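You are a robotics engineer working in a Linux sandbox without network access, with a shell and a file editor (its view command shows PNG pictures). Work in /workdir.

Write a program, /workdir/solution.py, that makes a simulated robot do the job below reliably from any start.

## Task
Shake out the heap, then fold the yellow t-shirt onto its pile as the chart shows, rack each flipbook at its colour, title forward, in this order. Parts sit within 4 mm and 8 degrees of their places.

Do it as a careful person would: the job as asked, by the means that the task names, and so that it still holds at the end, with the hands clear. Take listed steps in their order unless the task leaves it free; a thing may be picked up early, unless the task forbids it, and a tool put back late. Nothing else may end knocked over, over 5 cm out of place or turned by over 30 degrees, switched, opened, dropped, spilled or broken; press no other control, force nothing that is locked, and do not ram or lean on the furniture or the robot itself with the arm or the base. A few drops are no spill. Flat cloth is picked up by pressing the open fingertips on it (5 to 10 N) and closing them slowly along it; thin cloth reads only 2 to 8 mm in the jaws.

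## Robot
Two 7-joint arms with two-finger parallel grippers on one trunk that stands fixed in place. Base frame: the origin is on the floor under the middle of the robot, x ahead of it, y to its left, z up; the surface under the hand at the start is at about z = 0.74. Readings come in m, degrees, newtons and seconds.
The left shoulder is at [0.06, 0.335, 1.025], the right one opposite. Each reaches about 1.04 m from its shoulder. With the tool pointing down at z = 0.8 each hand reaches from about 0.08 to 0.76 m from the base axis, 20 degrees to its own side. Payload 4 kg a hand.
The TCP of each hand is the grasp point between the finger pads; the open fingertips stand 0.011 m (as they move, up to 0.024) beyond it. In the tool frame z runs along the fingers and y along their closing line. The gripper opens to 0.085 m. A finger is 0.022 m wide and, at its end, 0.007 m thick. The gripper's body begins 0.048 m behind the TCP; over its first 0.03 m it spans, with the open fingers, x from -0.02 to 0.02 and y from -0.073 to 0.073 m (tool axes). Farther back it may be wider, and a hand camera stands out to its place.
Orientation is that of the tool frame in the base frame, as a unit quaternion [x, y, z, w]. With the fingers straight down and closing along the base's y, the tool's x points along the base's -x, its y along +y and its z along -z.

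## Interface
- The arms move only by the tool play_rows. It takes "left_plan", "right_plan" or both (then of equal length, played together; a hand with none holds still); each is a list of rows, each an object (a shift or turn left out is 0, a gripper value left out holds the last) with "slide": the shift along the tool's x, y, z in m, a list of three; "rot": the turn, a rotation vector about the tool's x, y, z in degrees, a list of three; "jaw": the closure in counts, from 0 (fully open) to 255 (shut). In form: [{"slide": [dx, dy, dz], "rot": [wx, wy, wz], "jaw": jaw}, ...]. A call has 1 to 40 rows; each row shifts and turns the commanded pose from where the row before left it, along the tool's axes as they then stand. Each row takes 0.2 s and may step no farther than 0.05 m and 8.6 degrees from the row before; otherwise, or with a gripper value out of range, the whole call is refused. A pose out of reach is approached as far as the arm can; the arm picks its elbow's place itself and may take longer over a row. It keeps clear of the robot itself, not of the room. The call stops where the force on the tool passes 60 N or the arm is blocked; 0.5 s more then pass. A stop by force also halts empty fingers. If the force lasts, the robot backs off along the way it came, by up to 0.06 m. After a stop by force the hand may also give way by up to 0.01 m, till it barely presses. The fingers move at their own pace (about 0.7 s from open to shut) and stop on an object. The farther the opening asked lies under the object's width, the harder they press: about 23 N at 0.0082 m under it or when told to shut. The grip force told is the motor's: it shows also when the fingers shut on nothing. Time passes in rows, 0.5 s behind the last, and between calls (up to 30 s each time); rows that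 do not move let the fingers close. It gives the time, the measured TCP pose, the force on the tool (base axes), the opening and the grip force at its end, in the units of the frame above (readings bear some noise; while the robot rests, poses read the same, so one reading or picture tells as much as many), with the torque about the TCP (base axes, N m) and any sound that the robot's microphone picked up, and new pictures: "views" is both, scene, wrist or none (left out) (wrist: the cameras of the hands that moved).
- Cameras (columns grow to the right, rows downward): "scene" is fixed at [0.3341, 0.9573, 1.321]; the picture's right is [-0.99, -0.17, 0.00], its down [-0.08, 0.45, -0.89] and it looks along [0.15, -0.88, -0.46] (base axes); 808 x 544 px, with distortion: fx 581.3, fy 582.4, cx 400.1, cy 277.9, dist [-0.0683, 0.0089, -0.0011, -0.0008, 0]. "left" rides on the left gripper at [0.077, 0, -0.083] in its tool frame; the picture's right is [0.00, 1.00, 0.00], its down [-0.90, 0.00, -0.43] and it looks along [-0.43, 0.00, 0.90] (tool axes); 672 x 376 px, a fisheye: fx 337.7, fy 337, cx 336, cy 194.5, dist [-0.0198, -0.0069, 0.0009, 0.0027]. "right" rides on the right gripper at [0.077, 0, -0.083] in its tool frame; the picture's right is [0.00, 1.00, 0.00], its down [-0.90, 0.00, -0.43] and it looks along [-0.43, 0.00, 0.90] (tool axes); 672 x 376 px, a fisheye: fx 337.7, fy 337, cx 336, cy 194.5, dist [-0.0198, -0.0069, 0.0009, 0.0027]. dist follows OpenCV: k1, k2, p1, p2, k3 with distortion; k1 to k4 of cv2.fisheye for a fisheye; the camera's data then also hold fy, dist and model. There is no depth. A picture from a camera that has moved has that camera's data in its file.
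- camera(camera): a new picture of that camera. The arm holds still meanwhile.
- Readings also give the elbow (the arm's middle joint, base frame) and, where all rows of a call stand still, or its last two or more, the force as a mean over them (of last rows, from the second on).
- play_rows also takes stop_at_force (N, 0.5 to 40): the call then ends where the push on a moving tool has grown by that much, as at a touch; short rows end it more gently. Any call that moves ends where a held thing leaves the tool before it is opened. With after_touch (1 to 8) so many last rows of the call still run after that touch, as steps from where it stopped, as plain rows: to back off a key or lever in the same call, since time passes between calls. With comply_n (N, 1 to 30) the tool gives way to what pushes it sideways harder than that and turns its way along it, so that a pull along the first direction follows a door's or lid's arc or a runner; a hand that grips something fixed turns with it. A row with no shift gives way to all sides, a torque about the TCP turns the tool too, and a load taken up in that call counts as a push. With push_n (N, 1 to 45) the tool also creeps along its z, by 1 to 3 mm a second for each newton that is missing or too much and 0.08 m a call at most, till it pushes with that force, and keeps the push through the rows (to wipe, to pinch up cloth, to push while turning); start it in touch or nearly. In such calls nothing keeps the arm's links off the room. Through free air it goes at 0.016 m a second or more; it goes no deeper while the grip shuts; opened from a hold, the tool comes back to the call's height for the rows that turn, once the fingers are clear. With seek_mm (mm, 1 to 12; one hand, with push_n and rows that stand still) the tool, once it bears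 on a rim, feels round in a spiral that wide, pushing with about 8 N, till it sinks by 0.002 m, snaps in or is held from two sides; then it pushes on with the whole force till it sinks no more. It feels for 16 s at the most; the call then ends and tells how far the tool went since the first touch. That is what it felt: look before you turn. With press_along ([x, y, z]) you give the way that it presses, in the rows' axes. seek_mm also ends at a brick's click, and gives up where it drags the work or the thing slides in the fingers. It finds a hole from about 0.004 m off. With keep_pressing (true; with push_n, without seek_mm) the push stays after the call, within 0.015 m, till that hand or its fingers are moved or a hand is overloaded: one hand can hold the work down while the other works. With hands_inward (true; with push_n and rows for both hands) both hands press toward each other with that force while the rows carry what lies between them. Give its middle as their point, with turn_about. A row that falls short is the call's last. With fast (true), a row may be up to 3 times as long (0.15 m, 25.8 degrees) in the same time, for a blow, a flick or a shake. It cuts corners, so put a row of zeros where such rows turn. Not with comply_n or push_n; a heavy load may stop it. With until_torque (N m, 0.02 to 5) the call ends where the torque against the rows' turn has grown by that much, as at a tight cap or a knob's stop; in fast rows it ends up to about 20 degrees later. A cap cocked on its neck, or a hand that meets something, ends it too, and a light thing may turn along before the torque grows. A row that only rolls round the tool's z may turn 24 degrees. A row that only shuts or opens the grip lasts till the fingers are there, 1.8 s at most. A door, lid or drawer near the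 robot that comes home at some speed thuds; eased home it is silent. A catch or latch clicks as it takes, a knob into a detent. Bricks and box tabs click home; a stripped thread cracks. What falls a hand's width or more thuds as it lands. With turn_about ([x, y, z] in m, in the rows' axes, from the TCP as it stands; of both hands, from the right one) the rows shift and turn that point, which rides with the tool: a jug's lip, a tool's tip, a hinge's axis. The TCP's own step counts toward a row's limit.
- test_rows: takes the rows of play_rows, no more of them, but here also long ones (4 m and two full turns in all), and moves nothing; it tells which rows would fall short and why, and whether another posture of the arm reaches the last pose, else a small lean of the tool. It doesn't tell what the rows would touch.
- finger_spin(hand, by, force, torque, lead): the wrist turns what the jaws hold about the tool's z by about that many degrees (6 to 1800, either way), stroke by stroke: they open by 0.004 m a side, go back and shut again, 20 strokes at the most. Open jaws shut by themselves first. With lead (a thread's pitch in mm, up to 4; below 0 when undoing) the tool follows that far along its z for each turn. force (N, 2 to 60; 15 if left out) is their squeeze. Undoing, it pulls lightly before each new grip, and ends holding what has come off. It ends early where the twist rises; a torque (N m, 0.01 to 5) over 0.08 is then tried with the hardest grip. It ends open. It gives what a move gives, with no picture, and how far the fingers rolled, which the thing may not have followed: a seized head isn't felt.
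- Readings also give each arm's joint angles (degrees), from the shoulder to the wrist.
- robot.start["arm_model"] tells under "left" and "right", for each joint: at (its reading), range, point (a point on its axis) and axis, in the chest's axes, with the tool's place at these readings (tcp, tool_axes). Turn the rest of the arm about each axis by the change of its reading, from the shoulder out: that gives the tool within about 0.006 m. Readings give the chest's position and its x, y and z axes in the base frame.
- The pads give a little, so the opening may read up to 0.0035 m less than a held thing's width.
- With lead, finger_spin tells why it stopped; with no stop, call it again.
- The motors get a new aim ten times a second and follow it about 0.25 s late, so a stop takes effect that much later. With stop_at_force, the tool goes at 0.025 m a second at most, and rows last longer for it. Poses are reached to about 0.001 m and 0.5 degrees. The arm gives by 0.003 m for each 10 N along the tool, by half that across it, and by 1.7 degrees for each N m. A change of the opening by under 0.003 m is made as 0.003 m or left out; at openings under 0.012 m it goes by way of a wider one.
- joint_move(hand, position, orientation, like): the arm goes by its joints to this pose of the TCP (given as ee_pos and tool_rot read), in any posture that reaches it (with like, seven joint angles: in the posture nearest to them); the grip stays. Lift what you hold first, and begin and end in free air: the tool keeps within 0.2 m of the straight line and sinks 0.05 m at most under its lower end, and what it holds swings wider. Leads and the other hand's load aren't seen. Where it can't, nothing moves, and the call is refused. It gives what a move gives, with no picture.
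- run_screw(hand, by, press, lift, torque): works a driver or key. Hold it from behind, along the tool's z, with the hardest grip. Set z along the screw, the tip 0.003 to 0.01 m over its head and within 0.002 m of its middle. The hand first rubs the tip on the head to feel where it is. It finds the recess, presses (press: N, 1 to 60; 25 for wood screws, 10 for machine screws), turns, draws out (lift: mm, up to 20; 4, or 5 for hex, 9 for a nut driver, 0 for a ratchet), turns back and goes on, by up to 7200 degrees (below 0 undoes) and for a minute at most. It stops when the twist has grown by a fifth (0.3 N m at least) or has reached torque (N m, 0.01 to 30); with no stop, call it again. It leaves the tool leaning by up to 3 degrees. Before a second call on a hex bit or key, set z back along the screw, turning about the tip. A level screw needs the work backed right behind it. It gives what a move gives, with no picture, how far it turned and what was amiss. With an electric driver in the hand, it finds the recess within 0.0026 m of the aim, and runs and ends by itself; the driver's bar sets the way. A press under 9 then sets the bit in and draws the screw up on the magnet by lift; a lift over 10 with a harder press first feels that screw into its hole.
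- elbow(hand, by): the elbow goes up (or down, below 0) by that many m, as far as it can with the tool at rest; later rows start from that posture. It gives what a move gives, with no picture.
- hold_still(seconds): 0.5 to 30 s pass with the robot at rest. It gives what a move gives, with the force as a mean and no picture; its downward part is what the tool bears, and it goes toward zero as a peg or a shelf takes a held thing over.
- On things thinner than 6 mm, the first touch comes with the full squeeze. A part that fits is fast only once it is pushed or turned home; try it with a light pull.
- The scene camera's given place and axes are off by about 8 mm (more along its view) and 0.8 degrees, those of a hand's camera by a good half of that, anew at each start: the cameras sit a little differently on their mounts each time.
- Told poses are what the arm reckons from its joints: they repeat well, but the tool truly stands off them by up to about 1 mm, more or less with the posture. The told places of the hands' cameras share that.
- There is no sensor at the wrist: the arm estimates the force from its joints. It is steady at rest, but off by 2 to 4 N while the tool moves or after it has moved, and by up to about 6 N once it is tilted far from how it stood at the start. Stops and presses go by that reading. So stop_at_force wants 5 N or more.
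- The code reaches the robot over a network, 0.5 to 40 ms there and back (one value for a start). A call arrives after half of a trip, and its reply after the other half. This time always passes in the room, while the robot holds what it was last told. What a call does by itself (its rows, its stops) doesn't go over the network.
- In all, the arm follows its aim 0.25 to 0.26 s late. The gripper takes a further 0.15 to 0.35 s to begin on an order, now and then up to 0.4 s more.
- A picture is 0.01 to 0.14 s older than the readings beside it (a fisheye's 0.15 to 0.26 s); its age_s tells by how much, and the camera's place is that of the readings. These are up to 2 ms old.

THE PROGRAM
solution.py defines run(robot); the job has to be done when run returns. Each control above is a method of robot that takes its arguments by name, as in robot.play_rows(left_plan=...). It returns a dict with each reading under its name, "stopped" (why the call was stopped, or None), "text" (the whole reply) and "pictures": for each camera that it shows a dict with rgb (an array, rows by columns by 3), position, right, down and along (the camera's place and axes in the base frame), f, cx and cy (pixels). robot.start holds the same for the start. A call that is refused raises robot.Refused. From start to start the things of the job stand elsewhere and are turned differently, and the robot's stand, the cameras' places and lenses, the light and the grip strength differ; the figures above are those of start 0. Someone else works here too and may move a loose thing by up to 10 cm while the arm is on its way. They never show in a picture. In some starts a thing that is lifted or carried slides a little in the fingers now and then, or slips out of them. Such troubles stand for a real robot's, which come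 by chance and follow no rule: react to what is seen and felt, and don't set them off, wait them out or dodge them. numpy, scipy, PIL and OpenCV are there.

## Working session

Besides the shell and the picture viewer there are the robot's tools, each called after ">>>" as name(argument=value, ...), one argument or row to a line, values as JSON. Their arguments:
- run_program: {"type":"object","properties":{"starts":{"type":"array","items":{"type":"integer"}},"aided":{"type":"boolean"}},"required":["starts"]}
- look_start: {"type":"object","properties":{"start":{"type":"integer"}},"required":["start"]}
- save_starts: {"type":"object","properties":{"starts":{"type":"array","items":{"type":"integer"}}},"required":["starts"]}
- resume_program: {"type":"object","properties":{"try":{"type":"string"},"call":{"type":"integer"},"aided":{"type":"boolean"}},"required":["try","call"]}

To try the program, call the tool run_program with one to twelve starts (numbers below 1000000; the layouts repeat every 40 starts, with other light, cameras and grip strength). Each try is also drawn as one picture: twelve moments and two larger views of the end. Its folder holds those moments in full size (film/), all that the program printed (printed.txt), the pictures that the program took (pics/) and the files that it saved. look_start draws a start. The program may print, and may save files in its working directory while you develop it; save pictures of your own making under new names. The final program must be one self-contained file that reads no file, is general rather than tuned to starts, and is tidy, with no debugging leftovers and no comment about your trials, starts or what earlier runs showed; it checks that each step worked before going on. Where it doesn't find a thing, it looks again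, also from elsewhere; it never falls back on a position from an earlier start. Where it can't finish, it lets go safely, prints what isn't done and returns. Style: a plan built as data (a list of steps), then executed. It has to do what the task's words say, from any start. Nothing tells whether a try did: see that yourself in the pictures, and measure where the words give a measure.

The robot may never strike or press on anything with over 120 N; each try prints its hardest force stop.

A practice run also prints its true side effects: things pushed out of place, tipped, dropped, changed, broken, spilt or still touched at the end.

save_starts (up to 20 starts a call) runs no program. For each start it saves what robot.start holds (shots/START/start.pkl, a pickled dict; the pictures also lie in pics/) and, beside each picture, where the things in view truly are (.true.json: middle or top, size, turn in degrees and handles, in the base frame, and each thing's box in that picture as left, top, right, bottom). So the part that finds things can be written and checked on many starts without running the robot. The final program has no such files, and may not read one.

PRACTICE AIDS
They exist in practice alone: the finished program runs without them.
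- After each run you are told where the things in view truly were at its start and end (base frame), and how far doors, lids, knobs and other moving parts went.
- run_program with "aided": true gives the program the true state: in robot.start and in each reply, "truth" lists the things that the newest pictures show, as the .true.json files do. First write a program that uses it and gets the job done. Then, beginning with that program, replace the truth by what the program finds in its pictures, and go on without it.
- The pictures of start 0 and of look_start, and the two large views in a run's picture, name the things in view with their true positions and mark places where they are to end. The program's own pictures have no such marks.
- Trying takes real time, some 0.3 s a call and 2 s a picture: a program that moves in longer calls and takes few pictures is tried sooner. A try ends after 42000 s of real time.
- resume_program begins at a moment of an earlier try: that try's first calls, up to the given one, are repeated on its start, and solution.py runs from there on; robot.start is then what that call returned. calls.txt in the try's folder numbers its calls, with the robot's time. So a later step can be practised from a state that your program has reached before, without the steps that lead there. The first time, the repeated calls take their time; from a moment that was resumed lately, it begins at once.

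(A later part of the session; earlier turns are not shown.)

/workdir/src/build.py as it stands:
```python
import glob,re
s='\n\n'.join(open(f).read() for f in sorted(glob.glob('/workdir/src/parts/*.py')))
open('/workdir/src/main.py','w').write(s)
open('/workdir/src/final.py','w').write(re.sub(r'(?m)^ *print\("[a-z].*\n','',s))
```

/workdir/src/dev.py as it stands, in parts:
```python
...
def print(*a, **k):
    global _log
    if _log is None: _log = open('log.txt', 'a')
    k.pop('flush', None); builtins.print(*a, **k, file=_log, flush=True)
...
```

>>> run_program(
  starts=[243,245,267,262,241,258,277,279,189,180,138,144],
  aided=true,
)

```text
start 243: the program ran to its end; ended at 581 s after 282 calls; force stops 0; side effects: none; picture: runs/041_start243/film.png
truly, at the start (base frame, m): yellow t-shirt middle [0.831, -0.368, 0.774], its own corners (two of the hem, then the upper outer ends) [[0.9, -0.361, 0.742], [0.844, -0.366, 0.741], [0.794, -0.277, 0.741], [0.898, -0.444, 0.745]], the middle of its top edge [0.739, -0.371, 0.742], 21% lying open; pocket flipbook middle [0.415, 0.263, 0.801], turned -90.0 degrees; pocket flipbook middle [0.47, 0.347, 0.801], turned -90.0 degrees; pocket flipbook middle [0.36, 0.263, 0.801], turned -90.0 degrees; pocket flipbook middle [0.47, 0.263, 0.801], turned -90.0 degrees; pocket flipbook middle [0.36, 0.347, 0.801], turned -90.0 degrees; pocket flipbook middle [0.415, 0.347, 0.801], turned -90.0 degrees; sales rack middle [0.583, 0.305, 0.781], turned -90.0 degrees; sales rack board middle [0.495, 0.305, 0.75], turned -90.0 degrees; folded yellow t-shirt middle [0.461, -0.468, 0.78], turned -87.0 degrees; folded yellow t-shirt middle [0.472, -0.462, 0.759], turned -89.0 degrees; shirt pile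 board middle [0.466, -0.464, 0.744], turned -88.0 degrees
truly, at the end (base frame, m): yellow t-shirt middle [0.555, -0.065, 0.744], its own corners (two of the hem, then the upper outer ends) [[0.775, 0.089, 0.742], [0.773, -0.209, 0.742], [0.461, -0.224, 0.747], [0.473, 0.093, 0.741]], the middle of its top edge [0.355, -0.066, 0.742], 94% lying open; pocket flipbook middle [0.415, 0.263, 0.801], turned -90.0 degrees; pocket flipbook middle [0.47, 0.347, 0.801], turned -90.0 degrees; pocket flipbook middle [0.36, 0.263, 0.801], turned -90.0 degrees; pocket flipbook middle [0.47, 0.263, 0.801], turned -90.0 degrees; pocket flipbook middle [0.36, 0.347, 0.801], turned -90.0 degrees; pocket flipbook middle [0.415, 0.347, 0.801], turned -90.0 degrees; sales rack middle [0.583, 0.305, 0.781], turned -90.0 degrees; folded yellow t-shirt middle [0.461, -0.468, 0.78], turned -87.0 degrees; folded yellow t-shirt middle [0.472, -0.462, 0.759], turned -89.0 degrees; sales rack board middle [0.495, 0.305, 0.75], turned -90.0 degrees; shirt pile board middle [0.466, -0.464, 0.744], turned -88.0 degrees

start 245: the program ran to its end; ended at 593 s after 314 calls; force stops 0; side effects: none; picture: runs/041_start245/film.png
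truly, at the start (base frame, m): yellow t-shirt middle [0.844, -0.342, 0.774], its own corners (two of the hem, then the upper outer ends) [[0.912, -0.333, 0.742], [0.857, -0.34, 0.741], [0.804, -0.253, 0.741], [0.914, -0.415, 0.745]], the middle of its top edge [0.753, -0.349, 0.742], 21% lying open; pocket flipbook middle [0.465, 0.313, 0.801], turned -90.0 degrees; pocket flipbook middle [0.52, 0.397, 0.801], turned -90.0 degrees; pocket flipbook middle [0.41, 0.313, 0.801], turned -90.0 degrees; pocket flipbook middle [0.52, 0.313, 0.801], turned -90.0 degrees; pocket flipbook middle [0.41, 0.397, 0.801], turned -90.0 degrees; pocket flipbook middle [0.465, 0.397, 0.801], turned -90.0 degrees; sales rack board middle [0.545, 0.355, 0.75], turned -90.0 degrees; sales rack middle [0.633, 0.355, 0.781], turned -90.0 degrees
truly, at the end (base frame, m): yellow t-shirt middle [0.603, 0.0, 0.744], its own corners (two of the hem, then the upper outer ends) [[0.828, -0.155, 0.742], [0.823, 0.162, 0.744], [0.525, 0.155, 0.741], [0.502, -0.166, 0.748]], the middle of its top edge [0.404, 0.002, 0.742], 94% lying open; pocket flipbook middle [0.465, 0.313, 0.801], turned -90.0 degrees; pocket flipbook middle [0.52, 0.397, 0.801], turned -90.0 degrees; pocket flipbook middle [0.41, 0.313, 0.801], turned -90.0 degrees; pocket flipbook middle [0.52, 0.313, 0.801], turned -90.0 degrees; pocket flipbook middle [0.41, 0.397, 0.801], turned -90.0 degrees; pocket flipbook middle [0.465, 0.397, 0.801], turned -90.0 degrees; folded yellow t-shirt middle [0.524, -0.386, 0.78], turned -87.0 degrees; sales rack middle [0.633, 0.355, 0.781], turned -90.0 degrees; folded yellow t-shirt middle [0.536, -0.381, 0.759], turned -89.0 degrees; sales rack board middle [0.545, 0.355, 0.75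], turned -90.0 degrees; shirt pile board middle [0.529, -0.382, 0.744], turned -88.0 degrees

start 267: the program ran to its end; ended at 534 s after 263 calls; force stops 0; side effects: none; picture: runs/041_start267/film.png
truly, at the start (base frame, m): yellow t-shirt middle [0.793, -0.354, 0.774], its own corners (two of the hem, then the upper outer ends) [[0.855, -0.326, 0.742], [0.804, -0.348, 0.741], [0.728, -0.28, 0.741], [0.88, -0.405, 0.745]], the middle of its top edge [0.707, -0.387, 0.742], 21% lying open; pocket flipbook middle [0.415, 0.263, 0.801], turned -90.0 degrees; pocket flipbook middle [0.47, 0.347, 0.801], turned -90.0 degrees; pocket flipbook middle [0.36, 0.263, 0.801], turned -90.0 degrees; pocket flipbook middle [0.47, 0.263, 0.801], turned -90.0 degrees; pocket flipbook middle [0.36, 0.347, 0.801], turned -90.0 degrees; pocket flipbook middle [0.415, 0.347, 0.801], turned -90.0 degrees; sales rack board middle [0.495, 0.305, 0.75], turned -90.0 degrees; sales rack middle [0.583, 0.305, 0.781], turned -90.0 degrees; folded yellow t-shirt middle [0.474, -0.408, 0.78], turned -78.0 degrees; folded yellow t-shirt middle [0.484, -0.396, 0.759], turned -81.0 degrees; shirt pile board middle [0.478, -0.403, 0.744], turned -79.0 degrees
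truly, at the end (base frame, m): yellow t-shirt middle [0.546, -0.041, 0.745], its own corners (two of the hem, then the upper outer ends) [[0.765, 0.1, 0.745], [0.77, -0.198, 0.745], [0.466, -0.21, 0.741], [0.478, 0.107, 0.741]], the middle of its top edge [0.346, -0.045, 0.742], 92% lying open; pocket flipbook middle [0.415, 0.263, 0.801], turned -90.0 degrees; pocket flipbook middle [0.47, 0.347, 0.801], turned -90.0 degrees; pocket flipbook middle [0.36, 0.263, 0.801], turned -90.0 degrees; pocket flipbook middle [0.47, 0.263, 0.801], turned -90.0 degrees; pocket flipbook middle [0.36, 0.347, 0.801], turned -90.0 degrees; pocket flipbook middle [0.415, 0.347, 0.801], turned -90.0 degrees; folded yellow t-shirt middle [0.474, -0.408, 0.78], turned -78.0 degrees; sales rack middle [0.583, 0.305, 0.781], turned -90.0 degrees; folded yellow t-shirt middle [0.484, -0.396, 0.759], turned -81.0 degrees; sales rack board middle [0.495, 0.305, 0.75], turned -90.0 degrees; shirt pile board middle [0.478, -0.403, 0.744], turned -79.0 degrees

start 262: the program ran to its end; ended at 543 s after 262 calls; force stops 0; side effects: none; picture: runs/041_start262/film.png
truly, at the start (base frame, m): yellow t-shirt middle [0.782, -0.336, 0.774], its own corners (two of the hem, then the upper outer ends) [[0.85, -0.327, 0.742], [0.795, -0.334, 0.741], [0.742, -0.246, 0.741], [0.851, -0.41, 0.745]], the middle of its top edge [0.69, -0.342, 0.742], 21% lying open; pocket flipbook middle [0.415, 0.313, 0.801], turned -90.0 degrees; pocket flipbook middle [0.47, 0.397, 0.801], turned -90.0 degrees; pocket flipbook middle [0.36, 0.313, 0.801], turned -90.0 degrees; pocket flipbook middle [0.47, 0.313, 0.801], turned -90.0 degrees; pocket flipbook middle [0.36, 0.397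, 0.801], turned -90.0 degrees; pocket flipbook middle [0.415, 0.397, 0.801], turned -90.0 degrees; sales rack middle [0.583, 0.355, 0.781], turned -90.0 degrees; sales rack board middle [0.495, 0.355, 0.75], turned -90.0 degrees; folded yellow t-shirt middle [0.484, -0.311, 0.78], turned -78.0 degrees; folded yellow t-shirt middle [0.495, -0.298, 0.759], turned -81.0 degrees; shirt pile board middle [0.488, -0.305, 0.744], turned -79.0 degrees
truly, at the end (base frame, m): yellow t-shirt middle [0.551, 0.028, 0.745], its own corners (two of the hem, then the upper outer ends) [[0.774, 0.188, 0.742], [0.768, -0.125, 0.752], [0.475, -0.145, 0.745], [0.461, 0.187, 0.741]], the middle of its top edge [0.354, 0.023, 0.742], 94% lying open; pocket flipbook middle [0.415, 0.313, 0.801], turned -90.0 degrees; pocket flipbook middle [0.47, 0.397, 0.801], turned -90.0 degrees; pocket flipbook middle [0.36, 0.313, 0.801], turned -90.0 degrees; pocket flipbook middle [0.47, 0.313, 0.801], turned -90.0 degrees; pocket flipbook middle [0.36, 0.397, 0.801], turned -90.0 degrees; pocket flipbook middle [0.415, 0.397, 0.801], turned -90.0 degrees; folded yellow t-shirt middle [0.484, -0.311, 0.78], turned -78.0 degrees; sales rack middle [0.583, 0.355, 0.781], turned -90.0 degrees; folded yellow t-shirt middle [0.495, -0.298, 0.759], turned -81.0 degrees; sales rack board middle [0.495, 0.355, 0.75], turned -90.0 degrees; shirt pile board middle [0.488, -0.305, 0.744], turned -79.0 degrees

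start 241: the program ran to its end; ended at 636 s after 320 calls; force stops 0; side effects: none; picture: runs/041_start241/film.png
truly, at the start (base frame, m): yellow t-shirt middle [0.913, -0.328, 0.774], its own corners (two of the hem, then the upper outer ends) [[0.98, -0.344, 0.742], [0.926, -0.33, 0.741], [0.907, -0.23, 0.741], [0.952, -0.421, 0.745]], the middle of its top edge [0.825, -0.301, 0.742], 21% lying open; pocket flipbook middle [0.515, 0.313, 0.801], turned -90.0 degrees; pocket flipbook middle [0.57, 0.397, 0.801], turned -90.0 degrees; pocket flipbook middle [0.46, 0.313, 0.801], turned -90.0 degrees; pocket flipbook middle [0.57, 0.313, 0.801], turned -90.0 degrees; pocket flipbook middle [0.46, 0.397, 0.801], turned -90.0 degrees; pocket flipbook middle [0.515, 0.397, 0.801], turned -90.0 degrees; sales rack board middle [0.595, 0.355, 0.75], turned -90.0 degrees; sales rack middle [0.683, 0.355, 0.781], turned -90.0 degrees; folded yellow t-shirt middle [0.569, -0.35, 0.78], turned -96.0 degrees; folded yellow t-shirt middle [0.579, -0.353, 0.759], turned -99.0 degrees; shirt pile board middle [0.575, -0.346, 0.744], turned -98.0 degrees
truly, at the end (base frame, m): yellow t-shirt middle [0.615, 0.002, 0.747], its own corners (two of the hem, then the upper outer ends) [[0.762, 0.147, 0.742], [0.779, -0.148, 0.743], [0.497, -0.215, 0.753], [0.511, 0.206, 0.75]], the middle of its top edge [0.627, 0.0, 0.746], 66% lying open; pocket flipbook middle [0.515, 0.313, 0.801], turned -90.0 degrees; pocket flipbook middle [0.57, 0.397, 0.801], turned -90.0 degrees; pocket flipbook middle [0.46, 0.313, 0.801], turned -90.0 degrees; pocket flipbook middle [0.57, 0.313, 0.801], turned -90.0 degrees; pocket flipbook middle [0.46, 0.397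, 0.801], turned -90.0 degrees; pocket flipbook middle [0.515, 0.397, 0.801], turned -90.0 degrees; folded yellow t-shirt middle [0.569, -0.35, 0.78], turned -96.0 degrees; sales rack middle [0.683, 0.355, 0.781], turned -90.0 degrees; folded yellow t-shirt middle [0.579, -0.353, 0.759], turned -99.0 degrees; sales rack board middle [0.595, 0.355, 0.75], turned -90.0 degrees; shirt pile board middle [0.575, -0.346, 0.744], turned -98.0 degrees

start 258: the program ran to its end; ended at 550 s after 272 calls; force stops 0; side effects: none; picture: runs/041_start258/film.png
truly, at the start (base frame, m): yellow t-shirt middle [0.791, -0.639, 0.774], its own corners (two of the hem, then the upper outer ends) [[0.858, -0.656, 0.742], [0.804, -0.641, 0.741], [0.787, -0.541, 0.741], [0.828, -0.733, 0.745]], the middle of its top edge [0.704, -0.61, 0.742], 21% lying open; pocket flipbook middle [0.415, -0.037, 0.801], turned -90.0 degrees; pocket flipbook middle [0.47, 0.047, 0.801], turned -90.0 degrees; pocket flipbook middle [0.36, -0.037, 0.801], turned -90.0 degrees; pocket flipbook middle [0.47, -0.037, 0.801], turned -90.0 degrees; pocket flipbook middle [0.36, 0.047, 0.801], turned -90.0 degrees; pocket flipbook middle [0.415, 0.047, 0.801], turned -90.0 degrees; folded yellow t-shirt middle [0.483, -0.701, 0.78], turned -99.0 degrees; folded yellow t-shirt middle [0.493, -0.704, 0.759], turned -102.0 degrees; sales rack board middle [0.495, 0.005, 0.75], turned -90.0 degrees; shirt pile board middle [0.489, -0.698, 0.744], turned -101.0 degrees; sales rack middle [0.583, 0.005, 0.781], turned -90.0 degrees
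truly, at the end (base frame, m): yellow t-shirt middle [0.582, -0.345, 0.745], its own corners (two of the hem, then the upper outer ends) [[0.789, -0.182, 0.745], [0.766, -0.473, 0.742], [0.496, -0.519, 0.741], [0.502, -0.176, 0.741]], the middle of its top edge [0.384, -0.356, 0.742], 89% lying open; pocket flipbook middle [0.415, -0.037, 0.801], turned -90.0 degrees; pocket flipbook middle [0.47, 0.047, 0.801], turned -90.0 degrees; pocket flipbook middle [0.36, -0.037, 0.801], turned -90.0 degrees; pocket flipbook middle [0.47, -0.037, 0.801], turned -90.0 degrees; pocket flipbook middle [0.36, 0.047, 0.801], turned -90.0 degrees; pocket flipbook middle [0.415, 0.047, 0.801], turned -90.0 degrees; folded yellow t-shirt middle [0.483, -0.701, 0.78], turned -99.0 degrees; sales rack middle [0.583, 0.005, 0.781], turned -90.0 degrees; folded yellow t-shirt middle [0.493, -0.704, 0.759], turned -102.0 degrees; shirt pile board middle [0.489, -0.698, 0.744], turned -101.0 degrees; sales rack board middle [0.495, 0.005, 0.75], turned -90.0 degrees

start 277: the program ran to its end; ended at 539 s after 255 calls; force stops 0; side effects: none; picture: runs/041_start277/film.png
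truly, at the start (base frame, m): yellow t-shirt middle [0.724, 0.074, 0.774], its own corners (two of the hem, then the upper outer ends) [[0.79, 0.093, 0.742], [0.736, 0.078, 0.741], [0.671, 0.157, 0.741], [0.803, 0.012, 0.745]], the middle of its top edge [0.634, 0.054, 0.742], 21% lying open; pocket flipbook middle [0.315, 0.663, 0.801], turned -90.0 degrees; pocket flipbook middle [0.37, 0.747, 0.801], turned -90.0 degrees; pocket flipbook middle [0.26, 0.663, 0.801], turned -90.0 degrees; pocket flipbook middle [0.37, 0.663, 0.801], turned -90.0 degrees; pocket flipbook middle [0.26, 0.747, 0.801], turned -90.0 degrees; pocket flipbook middle [0.315, 0.747, 0.801], turned -90.0 degrees; folded yellow t-shirt middle [0.37, 0.005, 0.78], turned -91.0 degrees; folded yellow t-shirt middle [0.38, 0.007, 0.759], turned -93.0 degrees; shirt pile board middle [0.376, 0.01, 0.744], turned -92.0 degrees; sales rack board middle [0.395, 0.705, 0.75], turned -90.0 degrees; sales rack middle [0.483, 0.705, 0.781], turned -90.0 degrees
truly, at the end (base frame, m): yellow t-shirt middle [0.454, 0.35, 0.744], its own corners (two of the hem, then the upper outer ends) [[0.673, 0.51, 0.742], [0.673, 0.202, 0.743], [0.355, 0.2, 0.741], [0.365, 0.508, 0.747]], the middle of its top edge [0.255, 0.344, 0.742], 93% lying open; pocket flipbook middle [0.315, 0.663, 0.801], turned -90.0 degrees; pocket flipbook middle [0.37, 0.747, 0.801], turned -90.0 degrees; pocket flipbook middle [0.26, 0.663, 0.801], turned -90.0 degrees; pocket flipbook middle [0.37, 0.663, 0.801], turned -90.0 degrees; pocket flipbook middle [0.26, 0.747, 0.801], turned -90.0 degrees; pocket flipbook middle [0.315, 0.747, 0.801], turned -90.0 degrees; folded yellow t-shirt middle [0.37, 0.005, 0.78], turned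 -91.0 degrees; sales rack middle [0.483, 0.705, 0.781], turned -90.0 degrees; folded yellow t-shirt middle [0.38, 0.007, 0.759], turned -93.0 degrees; sales rack board middle [0.395, 0.705, 0.75], turned -90.0 degrees; shirt pile board middle [0.376, 0.01, 0.744], turned -92.0 degrees

start 279: the program ran to its end; ended at 643 s after 309 calls; force stops 0; side effects: none; picture: runs/041_start279/film.png
truly, at the start (base frame, m): yellow t-shirt middle [0.721, -0.231, 0.774], its own corners (two of the hem, then the upper outer ends) [[0.791, -0.231, 0.742], [0.735, -0.231, 0.741], [0.693, -0.137, 0.741], [0.781, -0.313, 0.745]], the middle of its top edge [0.63, -0.226, 0.742], 21% lying open; pocket flipbook middle [0.315, 0.363, 0.801], turned -90.0 degrees; pocket flipbook middle [0.37, 0.447, 0.801], turned -90.0 degrees; pocket flipbook middle [0.26, 0.363, 0.801], turned -90.0 degrees; pocket flipbook middle [0.37, 0.363, 0.801], turned -90.0 degrees; pocket flipbook middle [0.26, 0.447, 0.801], turned -90.0 degrees; pocket flipbook middle [0.315, 0.447, 0.801], turned -90.0 degrees; sales rack middle [0.483, 0.405, 0.781], turned -90.0 degrees; sales rack board middle [0.395, 0.405, 0.75], turned -90.0 degrees; folded yellow t-shirt middle [0.365, -0.252, 0.78], turned -83.0 degrees; folded yellow t-shirt middle [0.377, -0.243, 0.759], turned -86.0 degrees; shirt pile board middle [0.37, -0.247, 0.744], turned -85.0 degrees
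truly, at the end (base frame, m): yellow t-shirt middle [0.397, 0.073, 0.747], its own corners (two of the hem, then the upper outer ends) [[0.578, 0.235, 0.742], [0.589, -0.071, 0.748], [0.26, -0.101, 0.775], [0.316, 0.291, 0.752]], the middle of its top edge [0.397, 0.056, 0.746], 68% lying open; pocket flipbook middle [0.315, 0.363, 0.801], turned -90.0 degrees; pocket flipbook middle [0.37, 0.447, 0.801], turned -90.0 degrees; pocket flipbook middle [0.26, 0.363, 0.801], turned -90.0 degrees; pocket flipbook middle [0.37, 0.363, 0.801], turned -90.0 degrees; pocket flipbook middle [0.26, 0.447, 0.801], turned -90.0 degrees; pocket flipbook middle [0.315, 0.447, 0.801], turned -90.0 degrees; folded yellow t-shirt middle [0.365, -0.252, 0.78], turned -84.0 degrees; sales rack middle [0.483, 0.405, 0.781], turned -90.0 degrees; folded yellow t-shirt middle [0.377, -0.243, 0.759], turned -86.0 degrees; sales rack board middle [0.395, 0.405, 0.75], turned -90.0 degrees; shirt pile board middle [0.37, -0.247, 0.744], turned -85.0 degrees

start 189: the program ran to its end; ended at 626 s after 307 calls; force stops 0; side effects: none; picture: runs/041_start189/film.png
truly, at the start (base frame, m): yellow t-shirt middle [0.775, -0.456, 0.774], its own corners (two of the hem, then the upper outer ends) [[0.843, -0.446, 0.742], [0.788, -0.453, 0.741], [0.733, -0.368, 0.741], [0.846, -0.528, 0.745]], the middle of its top edge [0.684, -0.464, 0.742], 21% lying open; pocket flipbook middle [0.415, 0.163, 0.801], turned -90.0 degrees; pocket flipbook middle [0.47, 0.247, 0.801], turned -90.0 degrees; pocket flipbook middle [0.36, 0.163, 0.801], turned -90.0 degrees; pocket flipbook middle [0.47, 0.163, 0.801], turned -90.0 degrees; pocket flipbook middle [0.36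, 0.247, 0.801], turned -90.0 degrees; pocket flipbook middle [0.415, 0.247, 0.801], turned -90.0 degrees; sales rack board middle [0.495, 0.205, 0.75], turned -90.0 degrees; sales rack middle [0.583, 0.205, 0.781], turned -90.0 degrees; folded yellow t-shirt middle [0.472, -0.521, 0.78], turned -81.0 degrees
truly, at the end (base frame, m): yellow t-shirt middle [0.489, -0.122, 0.756], its own corners (two of the hem, then the upper outer ends) [[0.589, -0.211, 0.742], [0.427, -0.345, 0.755], [0.587, -0.131, 0.745], [0.396, 0.044, 0.753]], the middle of its top edge [0.401, 0.019, 0.746], 41% lying open; pocket flipbook middle [0.415, 0.163, 0.801], turned -90.0 degrees; pocket flipbook middle [0.47, 0.247, 0.801], turned -90.0 degrees; pocket flipbook middle [0.36, 0.163, 0.801], turned -90.0 degrees; pocket flipbook middle [0.47, 0.163, 0.801], turned -90.0 degrees; pocket flipbook middle [0.36, 0.247, 0.801], turned -90.0 degrees; pocket flipbook middle [0.415, 0.247, 0.801], turned -90.0 degrees; folded yellow t-shirt middle [0.472, -0.521, 0.78], turned -81.0 degrees; sales rack middle [0.583, 0.205, 0.781], turned -90.0 degrees; folded yellow t-shirt middle [0.483, -0.509, 0.759], turned -83.0 degrees; sales rack board middle [0.495, 0.205, 0.75], turned -90.0 degrees; shirt pile board middle [0.476, -0.516, 0.744], turned -82.0 degrees

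start 180: the program ran to its end; ended at 589 s after 304 calls; force stops 0; side effects: none; picture: runs/041_start180/film.png
truly, at the start (base frame, m): yellow t-shirt middle [0.916, -0.439, 0.774], its own corners (two of the hem, then the upper outer ends) [[0.98, -0.411, 0.742], [0.928, -0.433, 0.741], [0.853, -0.364, 0.741], [1.003, -0.49, 0.745]], the middle of its top edge [0.83, -0.47, 0.742], 21% lying open; pocket flipbook middle [0.515, 0.163, 0.801], turned -90.0 degrees; pocket flipbook middle [0.57, 0.247, 0.801], turned -90.0 degrees; pocket flipbook middle [0.46, 0.163, 0.801], turned -90.0 degrees; pocket flipbook middle [0.57, 0.163, 0.801], turned -90.0 degrees; pocket flipbook middle [0.46, 0.247, 0.801], turned -90.0 degrees; pocket flipbook middle [0.515, 0.247, 0.801], turned -90.0 degrees; sales rack board middle [0.595, 0.205, 0.75], turned -90.0 degrees; sales rack middle [0.683, 0.205, 0.781], turned -90.0 degrees
truly, at the end (base frame, m): yellow t-shirt middle [0.596, -0.137, 0.751], its own corners (two of the hem, then the upper outer ends) [[0.52, -0.362, 0.763], [0.702, -0.177, 0.746], [0.527, 0.041, 0.755], [0.763, -0.239, 0.744]], the middle of its top edge [0.66, -0.002, 0.748], 49% lying open; pocket flipbook middle [0.515, 0.163, 0.801], turned -90.0 degrees; pocket flipbook middle [0.57, 0.247, 0.801], turned -90.0 degrees; pocket flipbook middle [0.46, 0.163, 0.801], turned -90.0 degrees; pocket flipbook middle [0.57, 0.163, 0.801], turned -90.0 degrees; pocket flipbook middle [0.46, 0.247, 0.801], turned -90.0 degrees; pocket flipbook middle [0.515, 0.247, 0.801], turned -90.0 degrees; folded yellow t-shirt middle [0.614, -0.504, 0.78], turned -87.0 degrees; sales rack middle [0.683, 0.205, 0.781],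 turned -90.0 degrees; folded yellow t-shirt middle [0.625, -0.499, 0.759], turned -90.0 degrees; shirt pile board middle [0.619, -0.499, 0.744], turned -88.0 degrees; sales rack board middle [0.595, 0.205, 0.75], turned -90.0 degrees

start 138: the program ran to its end; ended at 591 s after 284 calls; force stops 0; side effects: none; picture: runs/041_start138/film.png
truly, at the start (base frame, m): yellow t-shirt middle [0.791, -0.638, 0.774], its own corners (two of the hem, then the upper outer ends) [[0.858, -0.656, 0.742], [0.804, -0.641, 0.741], [0.788, -0.54, 0.741], [0.828, -0.732, 0.745]], the middle of its top edge [0.704, -0.61, 0.742], 21% lying open; pocket flipbook middle [0.415, -0.037, 0.801], turned -90.0 degrees; pocket flipbook middle [0.47, 0.047, 0.801], turned -90.0 degrees; pocket flipbook middle [0.36, -0.037, 0.801], turned -90.0 degrees; pocket flipbook middle [0.47, -0.037, 0.801], turned -90.0 degrees; pocket flipbook middle [0.36, 0.047, 0.801], turned -90.0 degrees; pocket flipbook middle [0.415, 0.047, 0.801], turned -90.0 degrees; sales rack board middle [0.495, 0.005, 0.75], turned -90.0 degrees; sales rack middle [0.583, 0.005, 0.781], turned -90.0 degrees; folded yellow t-shirt middle [0.484, -0.701, 0.78], turned -99.0 degrees; folded yellow t-shirt middle [0.493, -0.704, 0.759], turned -102.0 degrees; shirt pile board middle [0.489, -0.697, 0.744], turned -101.0 degrees
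truly, at the end (base frame, m): yellow t-shirt middle [0.548, -0.348, 0.744], its own corners (two of the hem, then the upper outer ends) [[0.764, -0.188, 0.747], [0.771, -0.497, 0.755], [0.461, -0.525, 0.742], [0.465, -0.176, 0.741]], the middle of its top edge [0.349, -0.35, 0.742], 93% lying open; pocket flipbook middle [0.415, -0.037, 0.801], turned -90.0 degrees; pocket flipbook middle [0.47, 0.047, 0.801], turned -90.0 degrees; pocket flipbook middle [0.36, -0.037, 0.801], turned -90.0 degrees; pocket flipbook middle [0.47, -0.037, 0.801], turned -90.0 degrees; pocket flipbook middle [0.36, 0.047, 0.801], turned -90.0 degrees; pocket flipbook middle [0.415, 0.047, 0.801], turned -90.0 degrees; folded yellow t-shirt middle [0.484, -0.701, 0.78], turned -99.0 degrees; sales rack middle [0.583, 0.005, 0.781], turned -90.0 degrees; folded yellow t-shirt middle [0.493, -0.704, 0.759], turned -102.0 degrees; sales rack board middle [0.495, 0.005, 0.75], turned -90.0 degrees; shirt pile board middle [0.489, -0.697, 0.744], turned -101.0 degrees

start 144: the program ran to its end; ended at 606 s after 292 calls; force stops 0; side effects: none; picture: runs/041_start144/film.png
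truly, at the start (base frame, m): yellow t-shirt middle [0.697, -0.028, 0.774], its own corners (two of the hem, then the upper outer ends) [[0.764, -0.01, 0.742], [0.71, -0.024, 0.741], [0.646, 0.056, 0.741], [0.776, -0.092, 0.745]], the middle of its top edge [0.608, -0.046, 0.742], 21% lying open; pocket flipbook middle [0.315, 0.563, 0.801], turned -90.0 degrees; pocket flipbook middle [0.37, 0.647, 0.801], turned -90.0 degrees; pocket flipbook middle [0.26, 0.563, 0.801], turned -90.0 degrees; pocket flipbook middle [0.37, 0.563, 0.801], turned -90.0 degrees; pocket flipbook middle [0.26, 0.647, 0.801], turned -90.0 degrees; pocket flipbook middle [0.315, 0.647, 0.801], turned -90.0 degrees; folded yellow t-shirt middle [0.355, -0.078, 0.78], turned -91.0 degrees; folded yellow t-shirt middle [0.365, -0.076, 0.759], turned -93.0 degrees; shirt pile board middle [0.361, -0.073, 0.744], turned -92.0 degrees; sales rack board middle [0.395, 0.605, 0.75], turned -90.0 degrees; sales rack middle [0.483, 0.605, 0.781], turned -90.0 degrees
truly, at the end (base frame, m): yellow t-shirt middle [0.456, 0.252, 0.745], its own corners (two of the hem, then the upper outer ends) [[0.687, 0.398, 0.746], [0.655, 0.098, 0.744], [0.387, 0.081, 0.741], [0.371, 0.424, 0.741]], the middle of its top edge [0.256, 0.252, 0.742], 91% lying open; pocket flipbook middle [0.315, 0.563, 0.801], turned -90.0 degrees; pocket flipbook middle [0.37, 0.647, 0.801], turned -90.0 degrees; pocket flipbook middle [0.26, 0.563, 0.801], turned -90.0 degrees; pocket flipbook middle [0.37, 0.563, 0.801], turned -90.0 degrees; pocket flipbook middle [0.26, 0.647, 0.801], turned -90.0 degrees; pocket flipbook middle [0.315, 0.647, 0.801], turned -90.0 degrees; folded yellow t-shirt middle [0.355, -0.078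, 0.78], turned -91.0 degrees; sales rack middle [0.483, 0.605, 0.781], turned -90.0 degrees; folded yellow t-shirt middle [0.365, -0.076, 0.759], turned -93.0 degrees; sales rack board middle [0.395, 0.605, 0.75], turned -90.0 degrees; shirt pile board middle [0.361, -0.073, 0.744], turned -92.0 degrees
```

```bash
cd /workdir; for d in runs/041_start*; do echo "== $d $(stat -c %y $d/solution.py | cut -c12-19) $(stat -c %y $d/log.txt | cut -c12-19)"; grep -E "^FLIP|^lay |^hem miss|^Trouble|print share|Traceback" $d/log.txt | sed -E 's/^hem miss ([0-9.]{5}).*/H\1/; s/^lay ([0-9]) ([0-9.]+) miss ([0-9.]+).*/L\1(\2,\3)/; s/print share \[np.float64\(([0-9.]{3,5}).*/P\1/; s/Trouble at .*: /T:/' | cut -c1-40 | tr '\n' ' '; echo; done
```

```text
== runs/041_start138 10:48:54 12:21:40
H0.034 L0(0.197,0.0093) H0.007 H0.002 P0.0 FLIP 97 L0(0.2,0.0103) L0(0.204,0.0201) L1(0.194,0.0096) L2(0.179,0.0101) H0.006 H0.004 P0.048 FLIP 193 L0(0.191,0.0085) L0(0.174,0.0222) L1(0.192,0.0099) H0.008 T:the shirt would not lie flat T:the shirt would not lie flat T:the shirt would not lie flat T:the shirt would not lie flat 
== runs/041_start144 10:49:15 12:23:38
H0.035 L0(0.207,0.0084) H0.006 H0.005 P0.0 FLIP 103 L0(0.201,0.0072) L0(0.197,0.0234) L1(0.19,0.0083) H0.004 H0.003 P0.067 FLIP 188 L0(0.202,0.0084) L0(0.198,0.0278) L1(0.18,0.0116) L2(0.176,0.0123) H0.006 T:the shirt would not lie flat T:the shirt would not lie flat T:the shirt would not lie flat T:the shirt would not lie flat 
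== runs/041_start180 10:49:19 12:19:34
H0.040 L0(0.192,0.0099) H0.006 H0.005 P0.0 FLIP 97 L0(0.187,0.0307) L0(0.203,0.0388) H0.021 L0(0.21,0.0289) H0.015 L0(0.209,0.0235) H0.016 L0(0.201,0.0331) H0.009 H0.033 L0(0.21,0.0211) T:the shirt would not lie flat T:the shirt would not lie flat T:the shirt would not lie flat T:the shirt would not lie flat 
== runs/041_start189 10:48:54 12:23:49
H0.034 L0(0.2,0.0095) H0.006 H0.003 P0.0 FLIP 100 L0(0.203,0.0256) L0(0.221,0.0226) L1(0.194,0.0105) H0.008 H0.003 P0.046 FLIP 184 L0(0.188,0.0164) L0(0.143,0.0406) H0.031 L0(0.21,0.0319) H0.025 L0(0.215,0.0354) T:the shirt would not lie flat T:the shirt would not lie flat T:the shirt would not lie flat T:the shirt would not lie flat 
== runs/041_start241 10:48:54 12:24:29
H0.036 L0(0.212,0.0101) H0.007 H0.003 P0.0 FLIP 97 L0(0.199,0.0277) L0(0.213,0.0228) L1(0.192,0.0124) H0.007 H0.007 P0.054 FLIP 182 L0(0.191,0.0186) L0(0.164,0.041) H0.018 L0(0.179,0.0307) H0.020 L0(0.214,0.0082) T:the shirt would not lie flat T:the shirt would not lie flat T:the shirt would not lie flat T:the shirt would not lie flat 
== runs/041_start243 10:48:54 12:19:22
H0.034 L0(0.201,0.0088) H0.006 H0.005 P0.0 FLIP 100 L0(0.188,0.0235) L0(0.189,0.0238) H0.016 L0(0.217,0.0103) H0.007 H0.005 P0.046 FLIP 203 L0(0.179,0.0082) L0(0.193,0.0092) H0.006 T:the shirt would not lie flat T:the shirt would not lie flat T:the shirt would not lie flat T:the shirt would not lie flat 
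== runs/041_start245 10:49:19 12:22:18
H0.034 L0(0.201,0.0208) L1(0.199,0.014) L2(0.178,0.0114) L3(0.18,0.012) H0.015 L0(0.21,0.0245) H0.016 L0(0.202,0.0255) H0.017 T:the held thing left the tool; the comm H0.027 L0(0.199,0.0363) L1(0.155,0.0396) H0.019 L0(0.222,0.0231) L1(0.192,0.0089) H0.007 T:the shirt would not lie flat T:the shirt would not lie flat T:the shirt would not lie flat 
== runs/041_start258 10:48:54 12:16:10
H0.034 L0(0.193,0.0101) H0.007 H0.004 P0.0 FLIP 97 L0(0.191,0.008) L0(0.176,0.02) L1(0.197,0.0083) H0.004 H0.004 P0.039 FLIP 181 L0(0.191,0.0308) L0(0.224,0.0288) L1(0.198,0.0116) H0.009 T:the shirt would not lie flat T:the shirt would not lie flat T:the shirt would not lie flat T:the shirt would not lie flat 
== runs/041_start262 10:49:20 12:15:30
H0.035 L0(0.201,0.0083) H0.006 H0.004 P0.0 FLIP 97 L0(0.199,0.0254) L0(0.214,0.0247) L1(0.193,0.0098) H0.007 H0.006 P0.054 FLIP 182 L0(0.191,0.0071) L0(0.197,0.0108) H0.005 T:the shirt would not lie flat T:the shirt would not lie flat T:the shirt would not lie flat T:the shirt would not lie flat 
== runs/041_start267 10:49:17 12:17:20
H0.037 L0(0.186,0.009) H0.007 H0.005 P0.0 FLIP 100 L0(0.197,0.0079) L0(0.205,0.0256) L1(0.19,0.009) H0.007 H0.004 P0.063 FLIP 184 L0(0.191,0.0088) L0(0.198,0.0092) H0.007 T:the shirt would not lie flat T:the shirt would not lie flat T:the shirt would not lie flat T:the shirt would not lie flat 
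== runs/041_start277 10:49:19 12:14:58
H0.034 L0(0.206,0.0101) H0.005 H0.003 P0.0 FLIP 101 L0(0.203,0.008) L0(0.17,0.0302) L1(0.17,0.0274) L2(0.166,0.0487) H0.026 L0(0.21,0.0277) L1(0.195,0.0093) H0.006 T:the shirt would not lie flat T:the shirt would not lie flat T:the shirt would not lie flat T:the shirt would not lie flat 
== runs/041_start279 10:48:52 12:34:50
H0.035 L0(0.205,0.0104) H0.007 H0.003 P0.0 FLIP 97 L0(0.192,0.034) L0(0.19,0.037) H0.006 H0.008 H0.035 L0(0.185,0.0182) L1(0.183,0.0164) L2(0.177,0.0207) L3(0.18,0.0498) H0.026 L0(0.221,0.0253) L1(0.192,0.0074) T:the shirt would not lie flat T:the shirt would not lie flat T:the shirt would not lie flat T:the shirt would not lie flat 
```

```bash
cd /workdir; python3 tmp/t48.py 11 041:245:40:200 041:180:97:230 041:189:184:260 041:241:182:260 041:277:101:200 041:279:97:215 041:262:97:262; grep -E "^lay " runs/041_start245/log.txt | head -4
```

```text
110
lay 0 0.201 miss 0.0208 [0.001 0.076] [0.37  0.068] [0.2132 0.0015]
lay 1 0.199 miss 0.014 [0.015 0.047] [0.368 0.042] [0.2154 0.0152]
lay 2 0.178 miss 0.0114 [0.011 0.042] [0.378 0.14 ] [0.2198 0.0229]
lay 3 0.18 miss 0.012 [0.012 0.041] [0.36 0.15] [0.2064 0.0311]
```

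View /workdir/tmp/m.png

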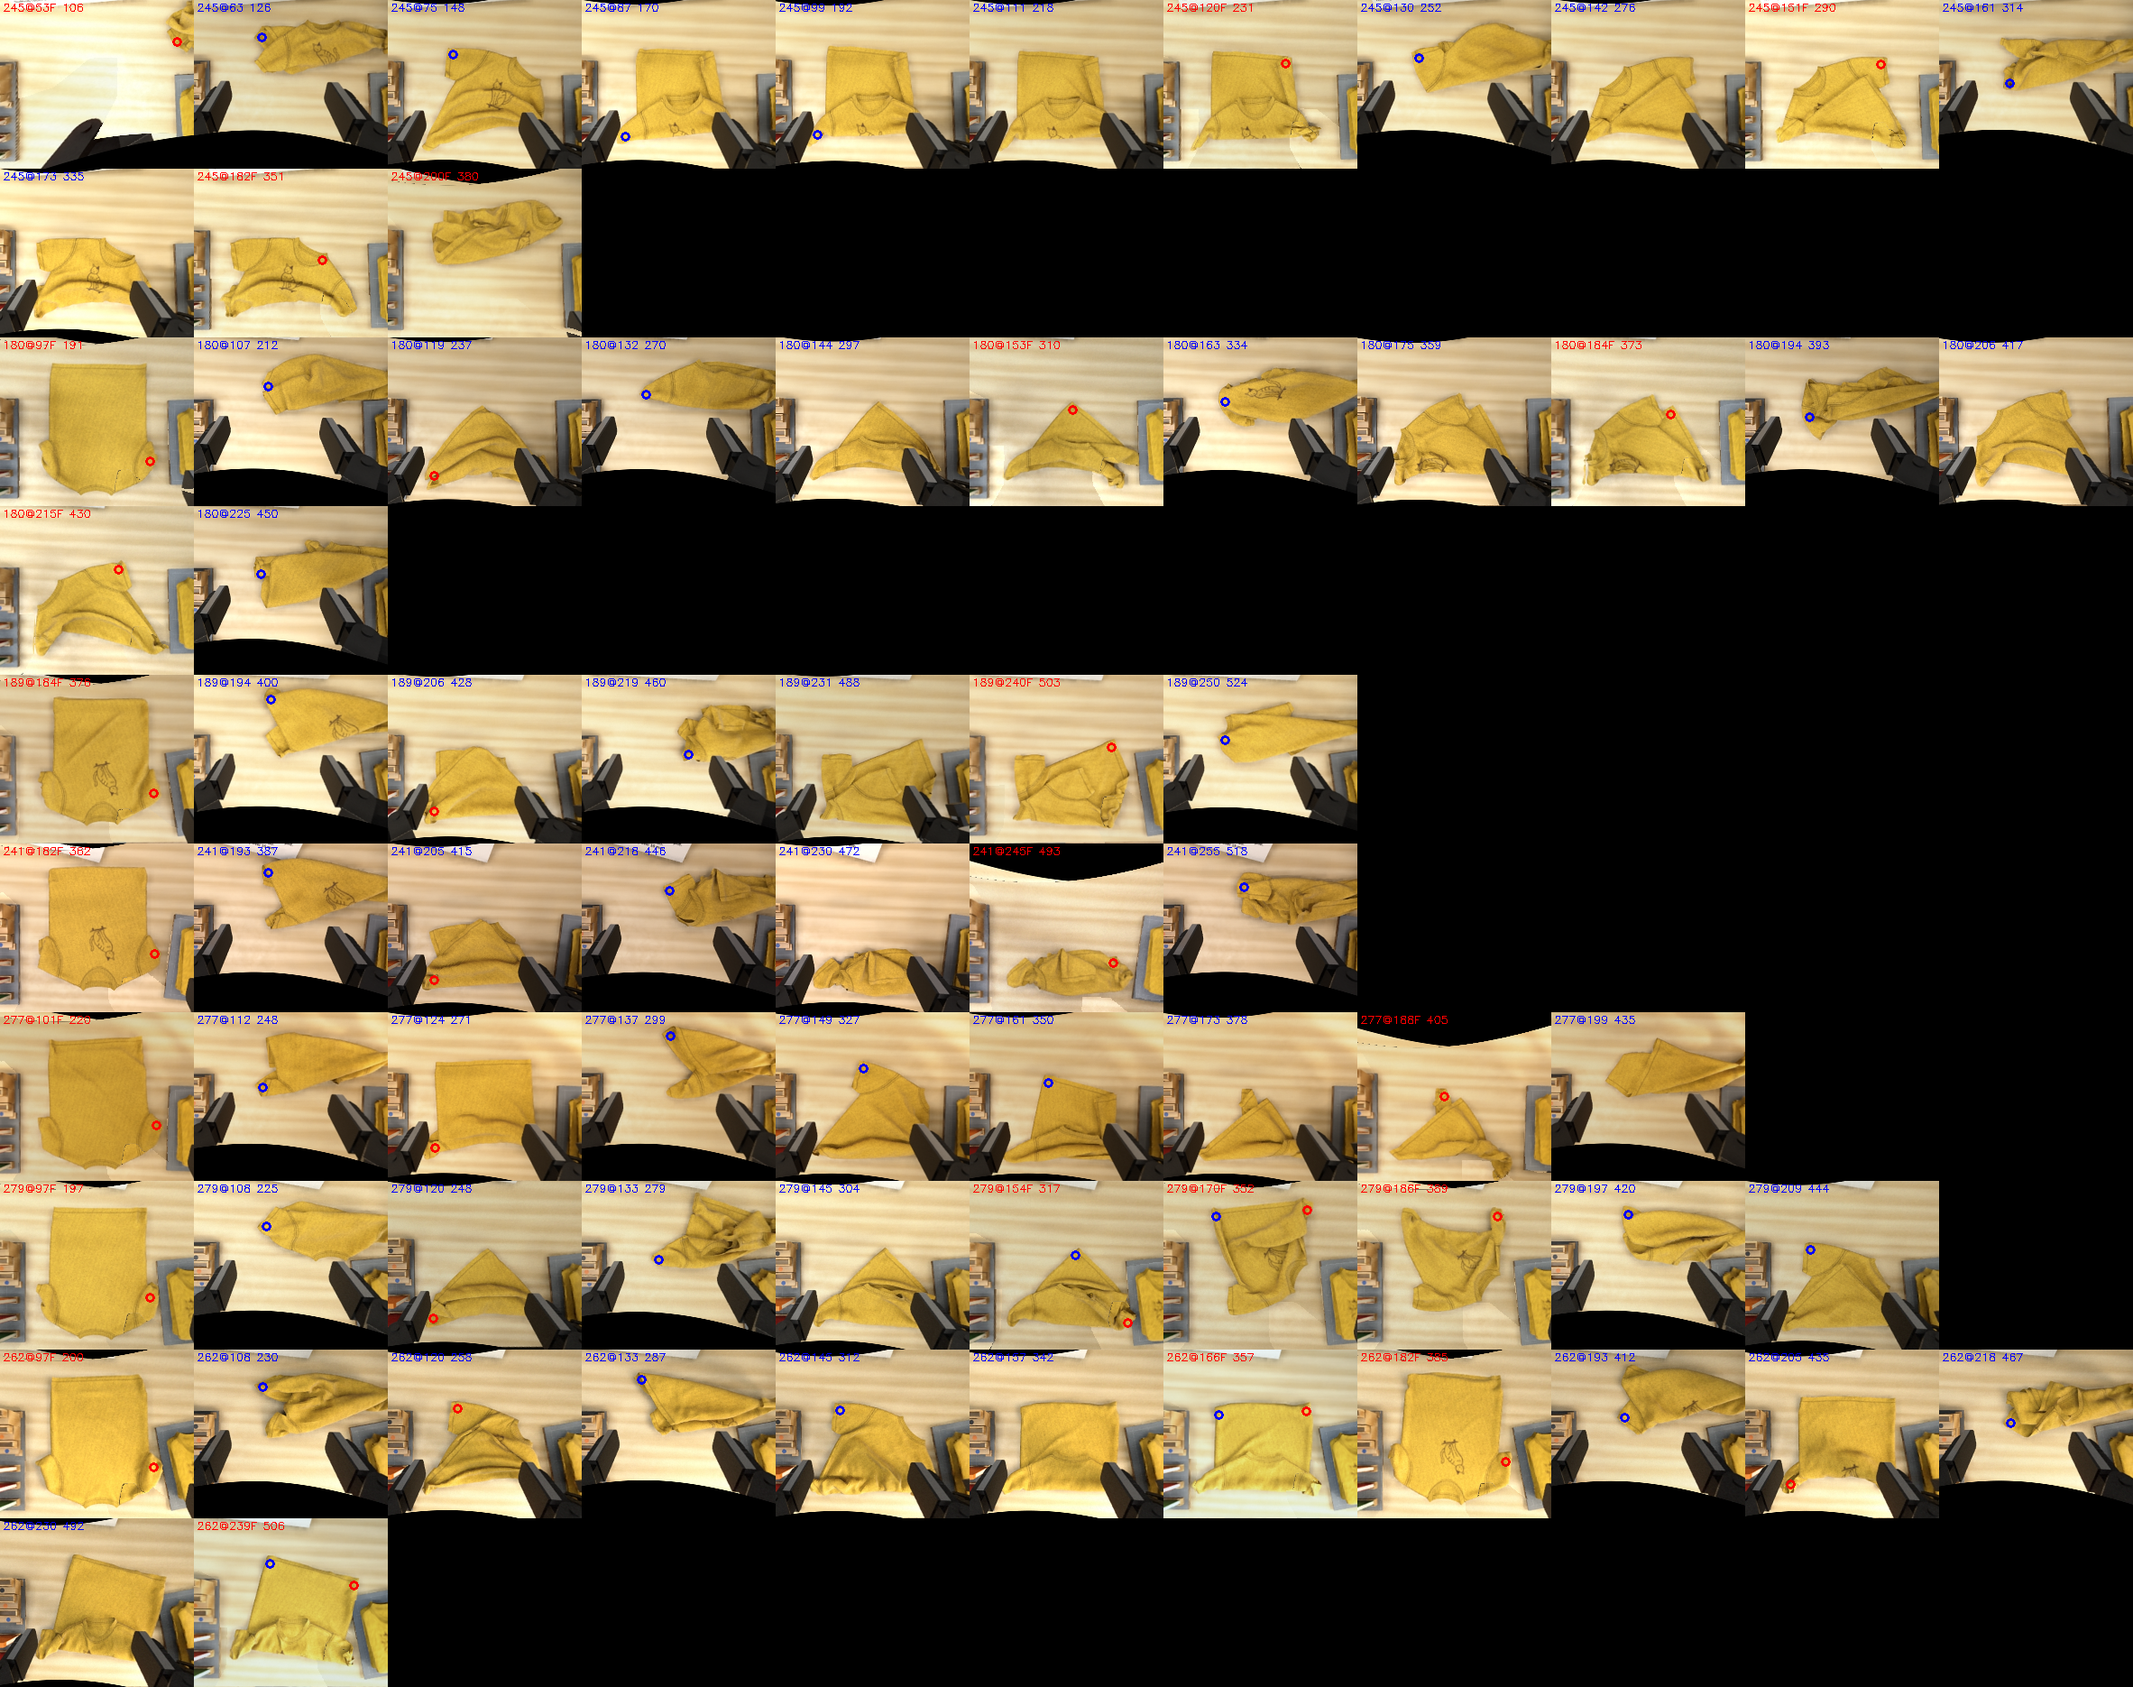

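```bash
cd /workdir; python3 src/build.py; cp src/final.py solution.py; cp solution.py tmp/final_042.py; python3 -c "import solution; print(len(solution.PLAN))"; diff tmp/final_040.py solution.py | head -70
```

```text
21
1154c1154
< PATIENCE = 1600.0       # seconds after which no new round of spreading begins
---
> PATIENCE = 2000.0       # seconds after which no new round of spreading begins
1170,1176d1169
< def turning_tip(shape, shirt):
<     """Where the right hand takes a face-up shirt to turn it over: its left hem corner, or else its left sleeve."""
<     ahead, left = shirt.local(shape.outline).T
<     corner, sleeve = shape.outline[(ahead + left).argmax()], shape.outline[left.argmax()]
<     return shape.inset(corner if np.linalg.norm(corner - SHOULDER["right"]) < PINCH_REACH else sleeve, 0.022)
< 
< 
1225,1226c1218,1221
< def shake_out(job, point, centre):
<     """Keep one point in the right hand while the left takes tips, until the shirt has hung by both cuffs."""
---
> def shake_out(job, point, centre, most_lays=4):
>     """Keep one point in the right hand while the left takes tips, until the shirt has hung by both cuffs.
> 
>     Returns where the other cuff is thought to lie, and the shirt's middle."""
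1232c1227
<     for lays in range(4):
---
>     for lays in range(most_lays):
1241a1237
>         tip = shape.inset(shape.nearest(held), 0.008)
1244,1246c1240,1242
<         if miss < 0.018:
<             tip = shape.inset(shape.nearest(held), 0.008)
<         elif work.local(far)[0] > SLEEVE_FALLS and work.local(far)[1] > work.local(shape.centre)[1]:
---
>         if miss >= 0.018:
>             if work.local(far)[0] < SLEEVE_FALLS or work.local(far)[1] < work.local(shape.centre)[1]:
>                 break
1248,1249d1243
<         else:
<             break
1251a1246,1253
>     return tip, shape.centre
> 
> 
> def turn_over(job, shape, shirt):
>     """Hold a flat shirt by its right sleeve to shake the left one free, then shake it out by that one."""
>     sleeve = shape.outline[shirt.local(shape.outline)[:, 1].argmin()]
>     cuff, centre = shake_out(job, shape.inset(sleeve, 0.018), shape.centre, most_lays=1)
>     shake_out(job, cuff, centre)
1286c1288
<             shake_out(job, turning_tip(shape, flat), shape.centre)
---
>             turn_over(job, shape, flat)
1302c1304
< SIDE_FOLD_AT = 0.086    # from the shirt's middle
---
> SIDE_FOLD_AT = 0.083    # from the shirt's middle
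```

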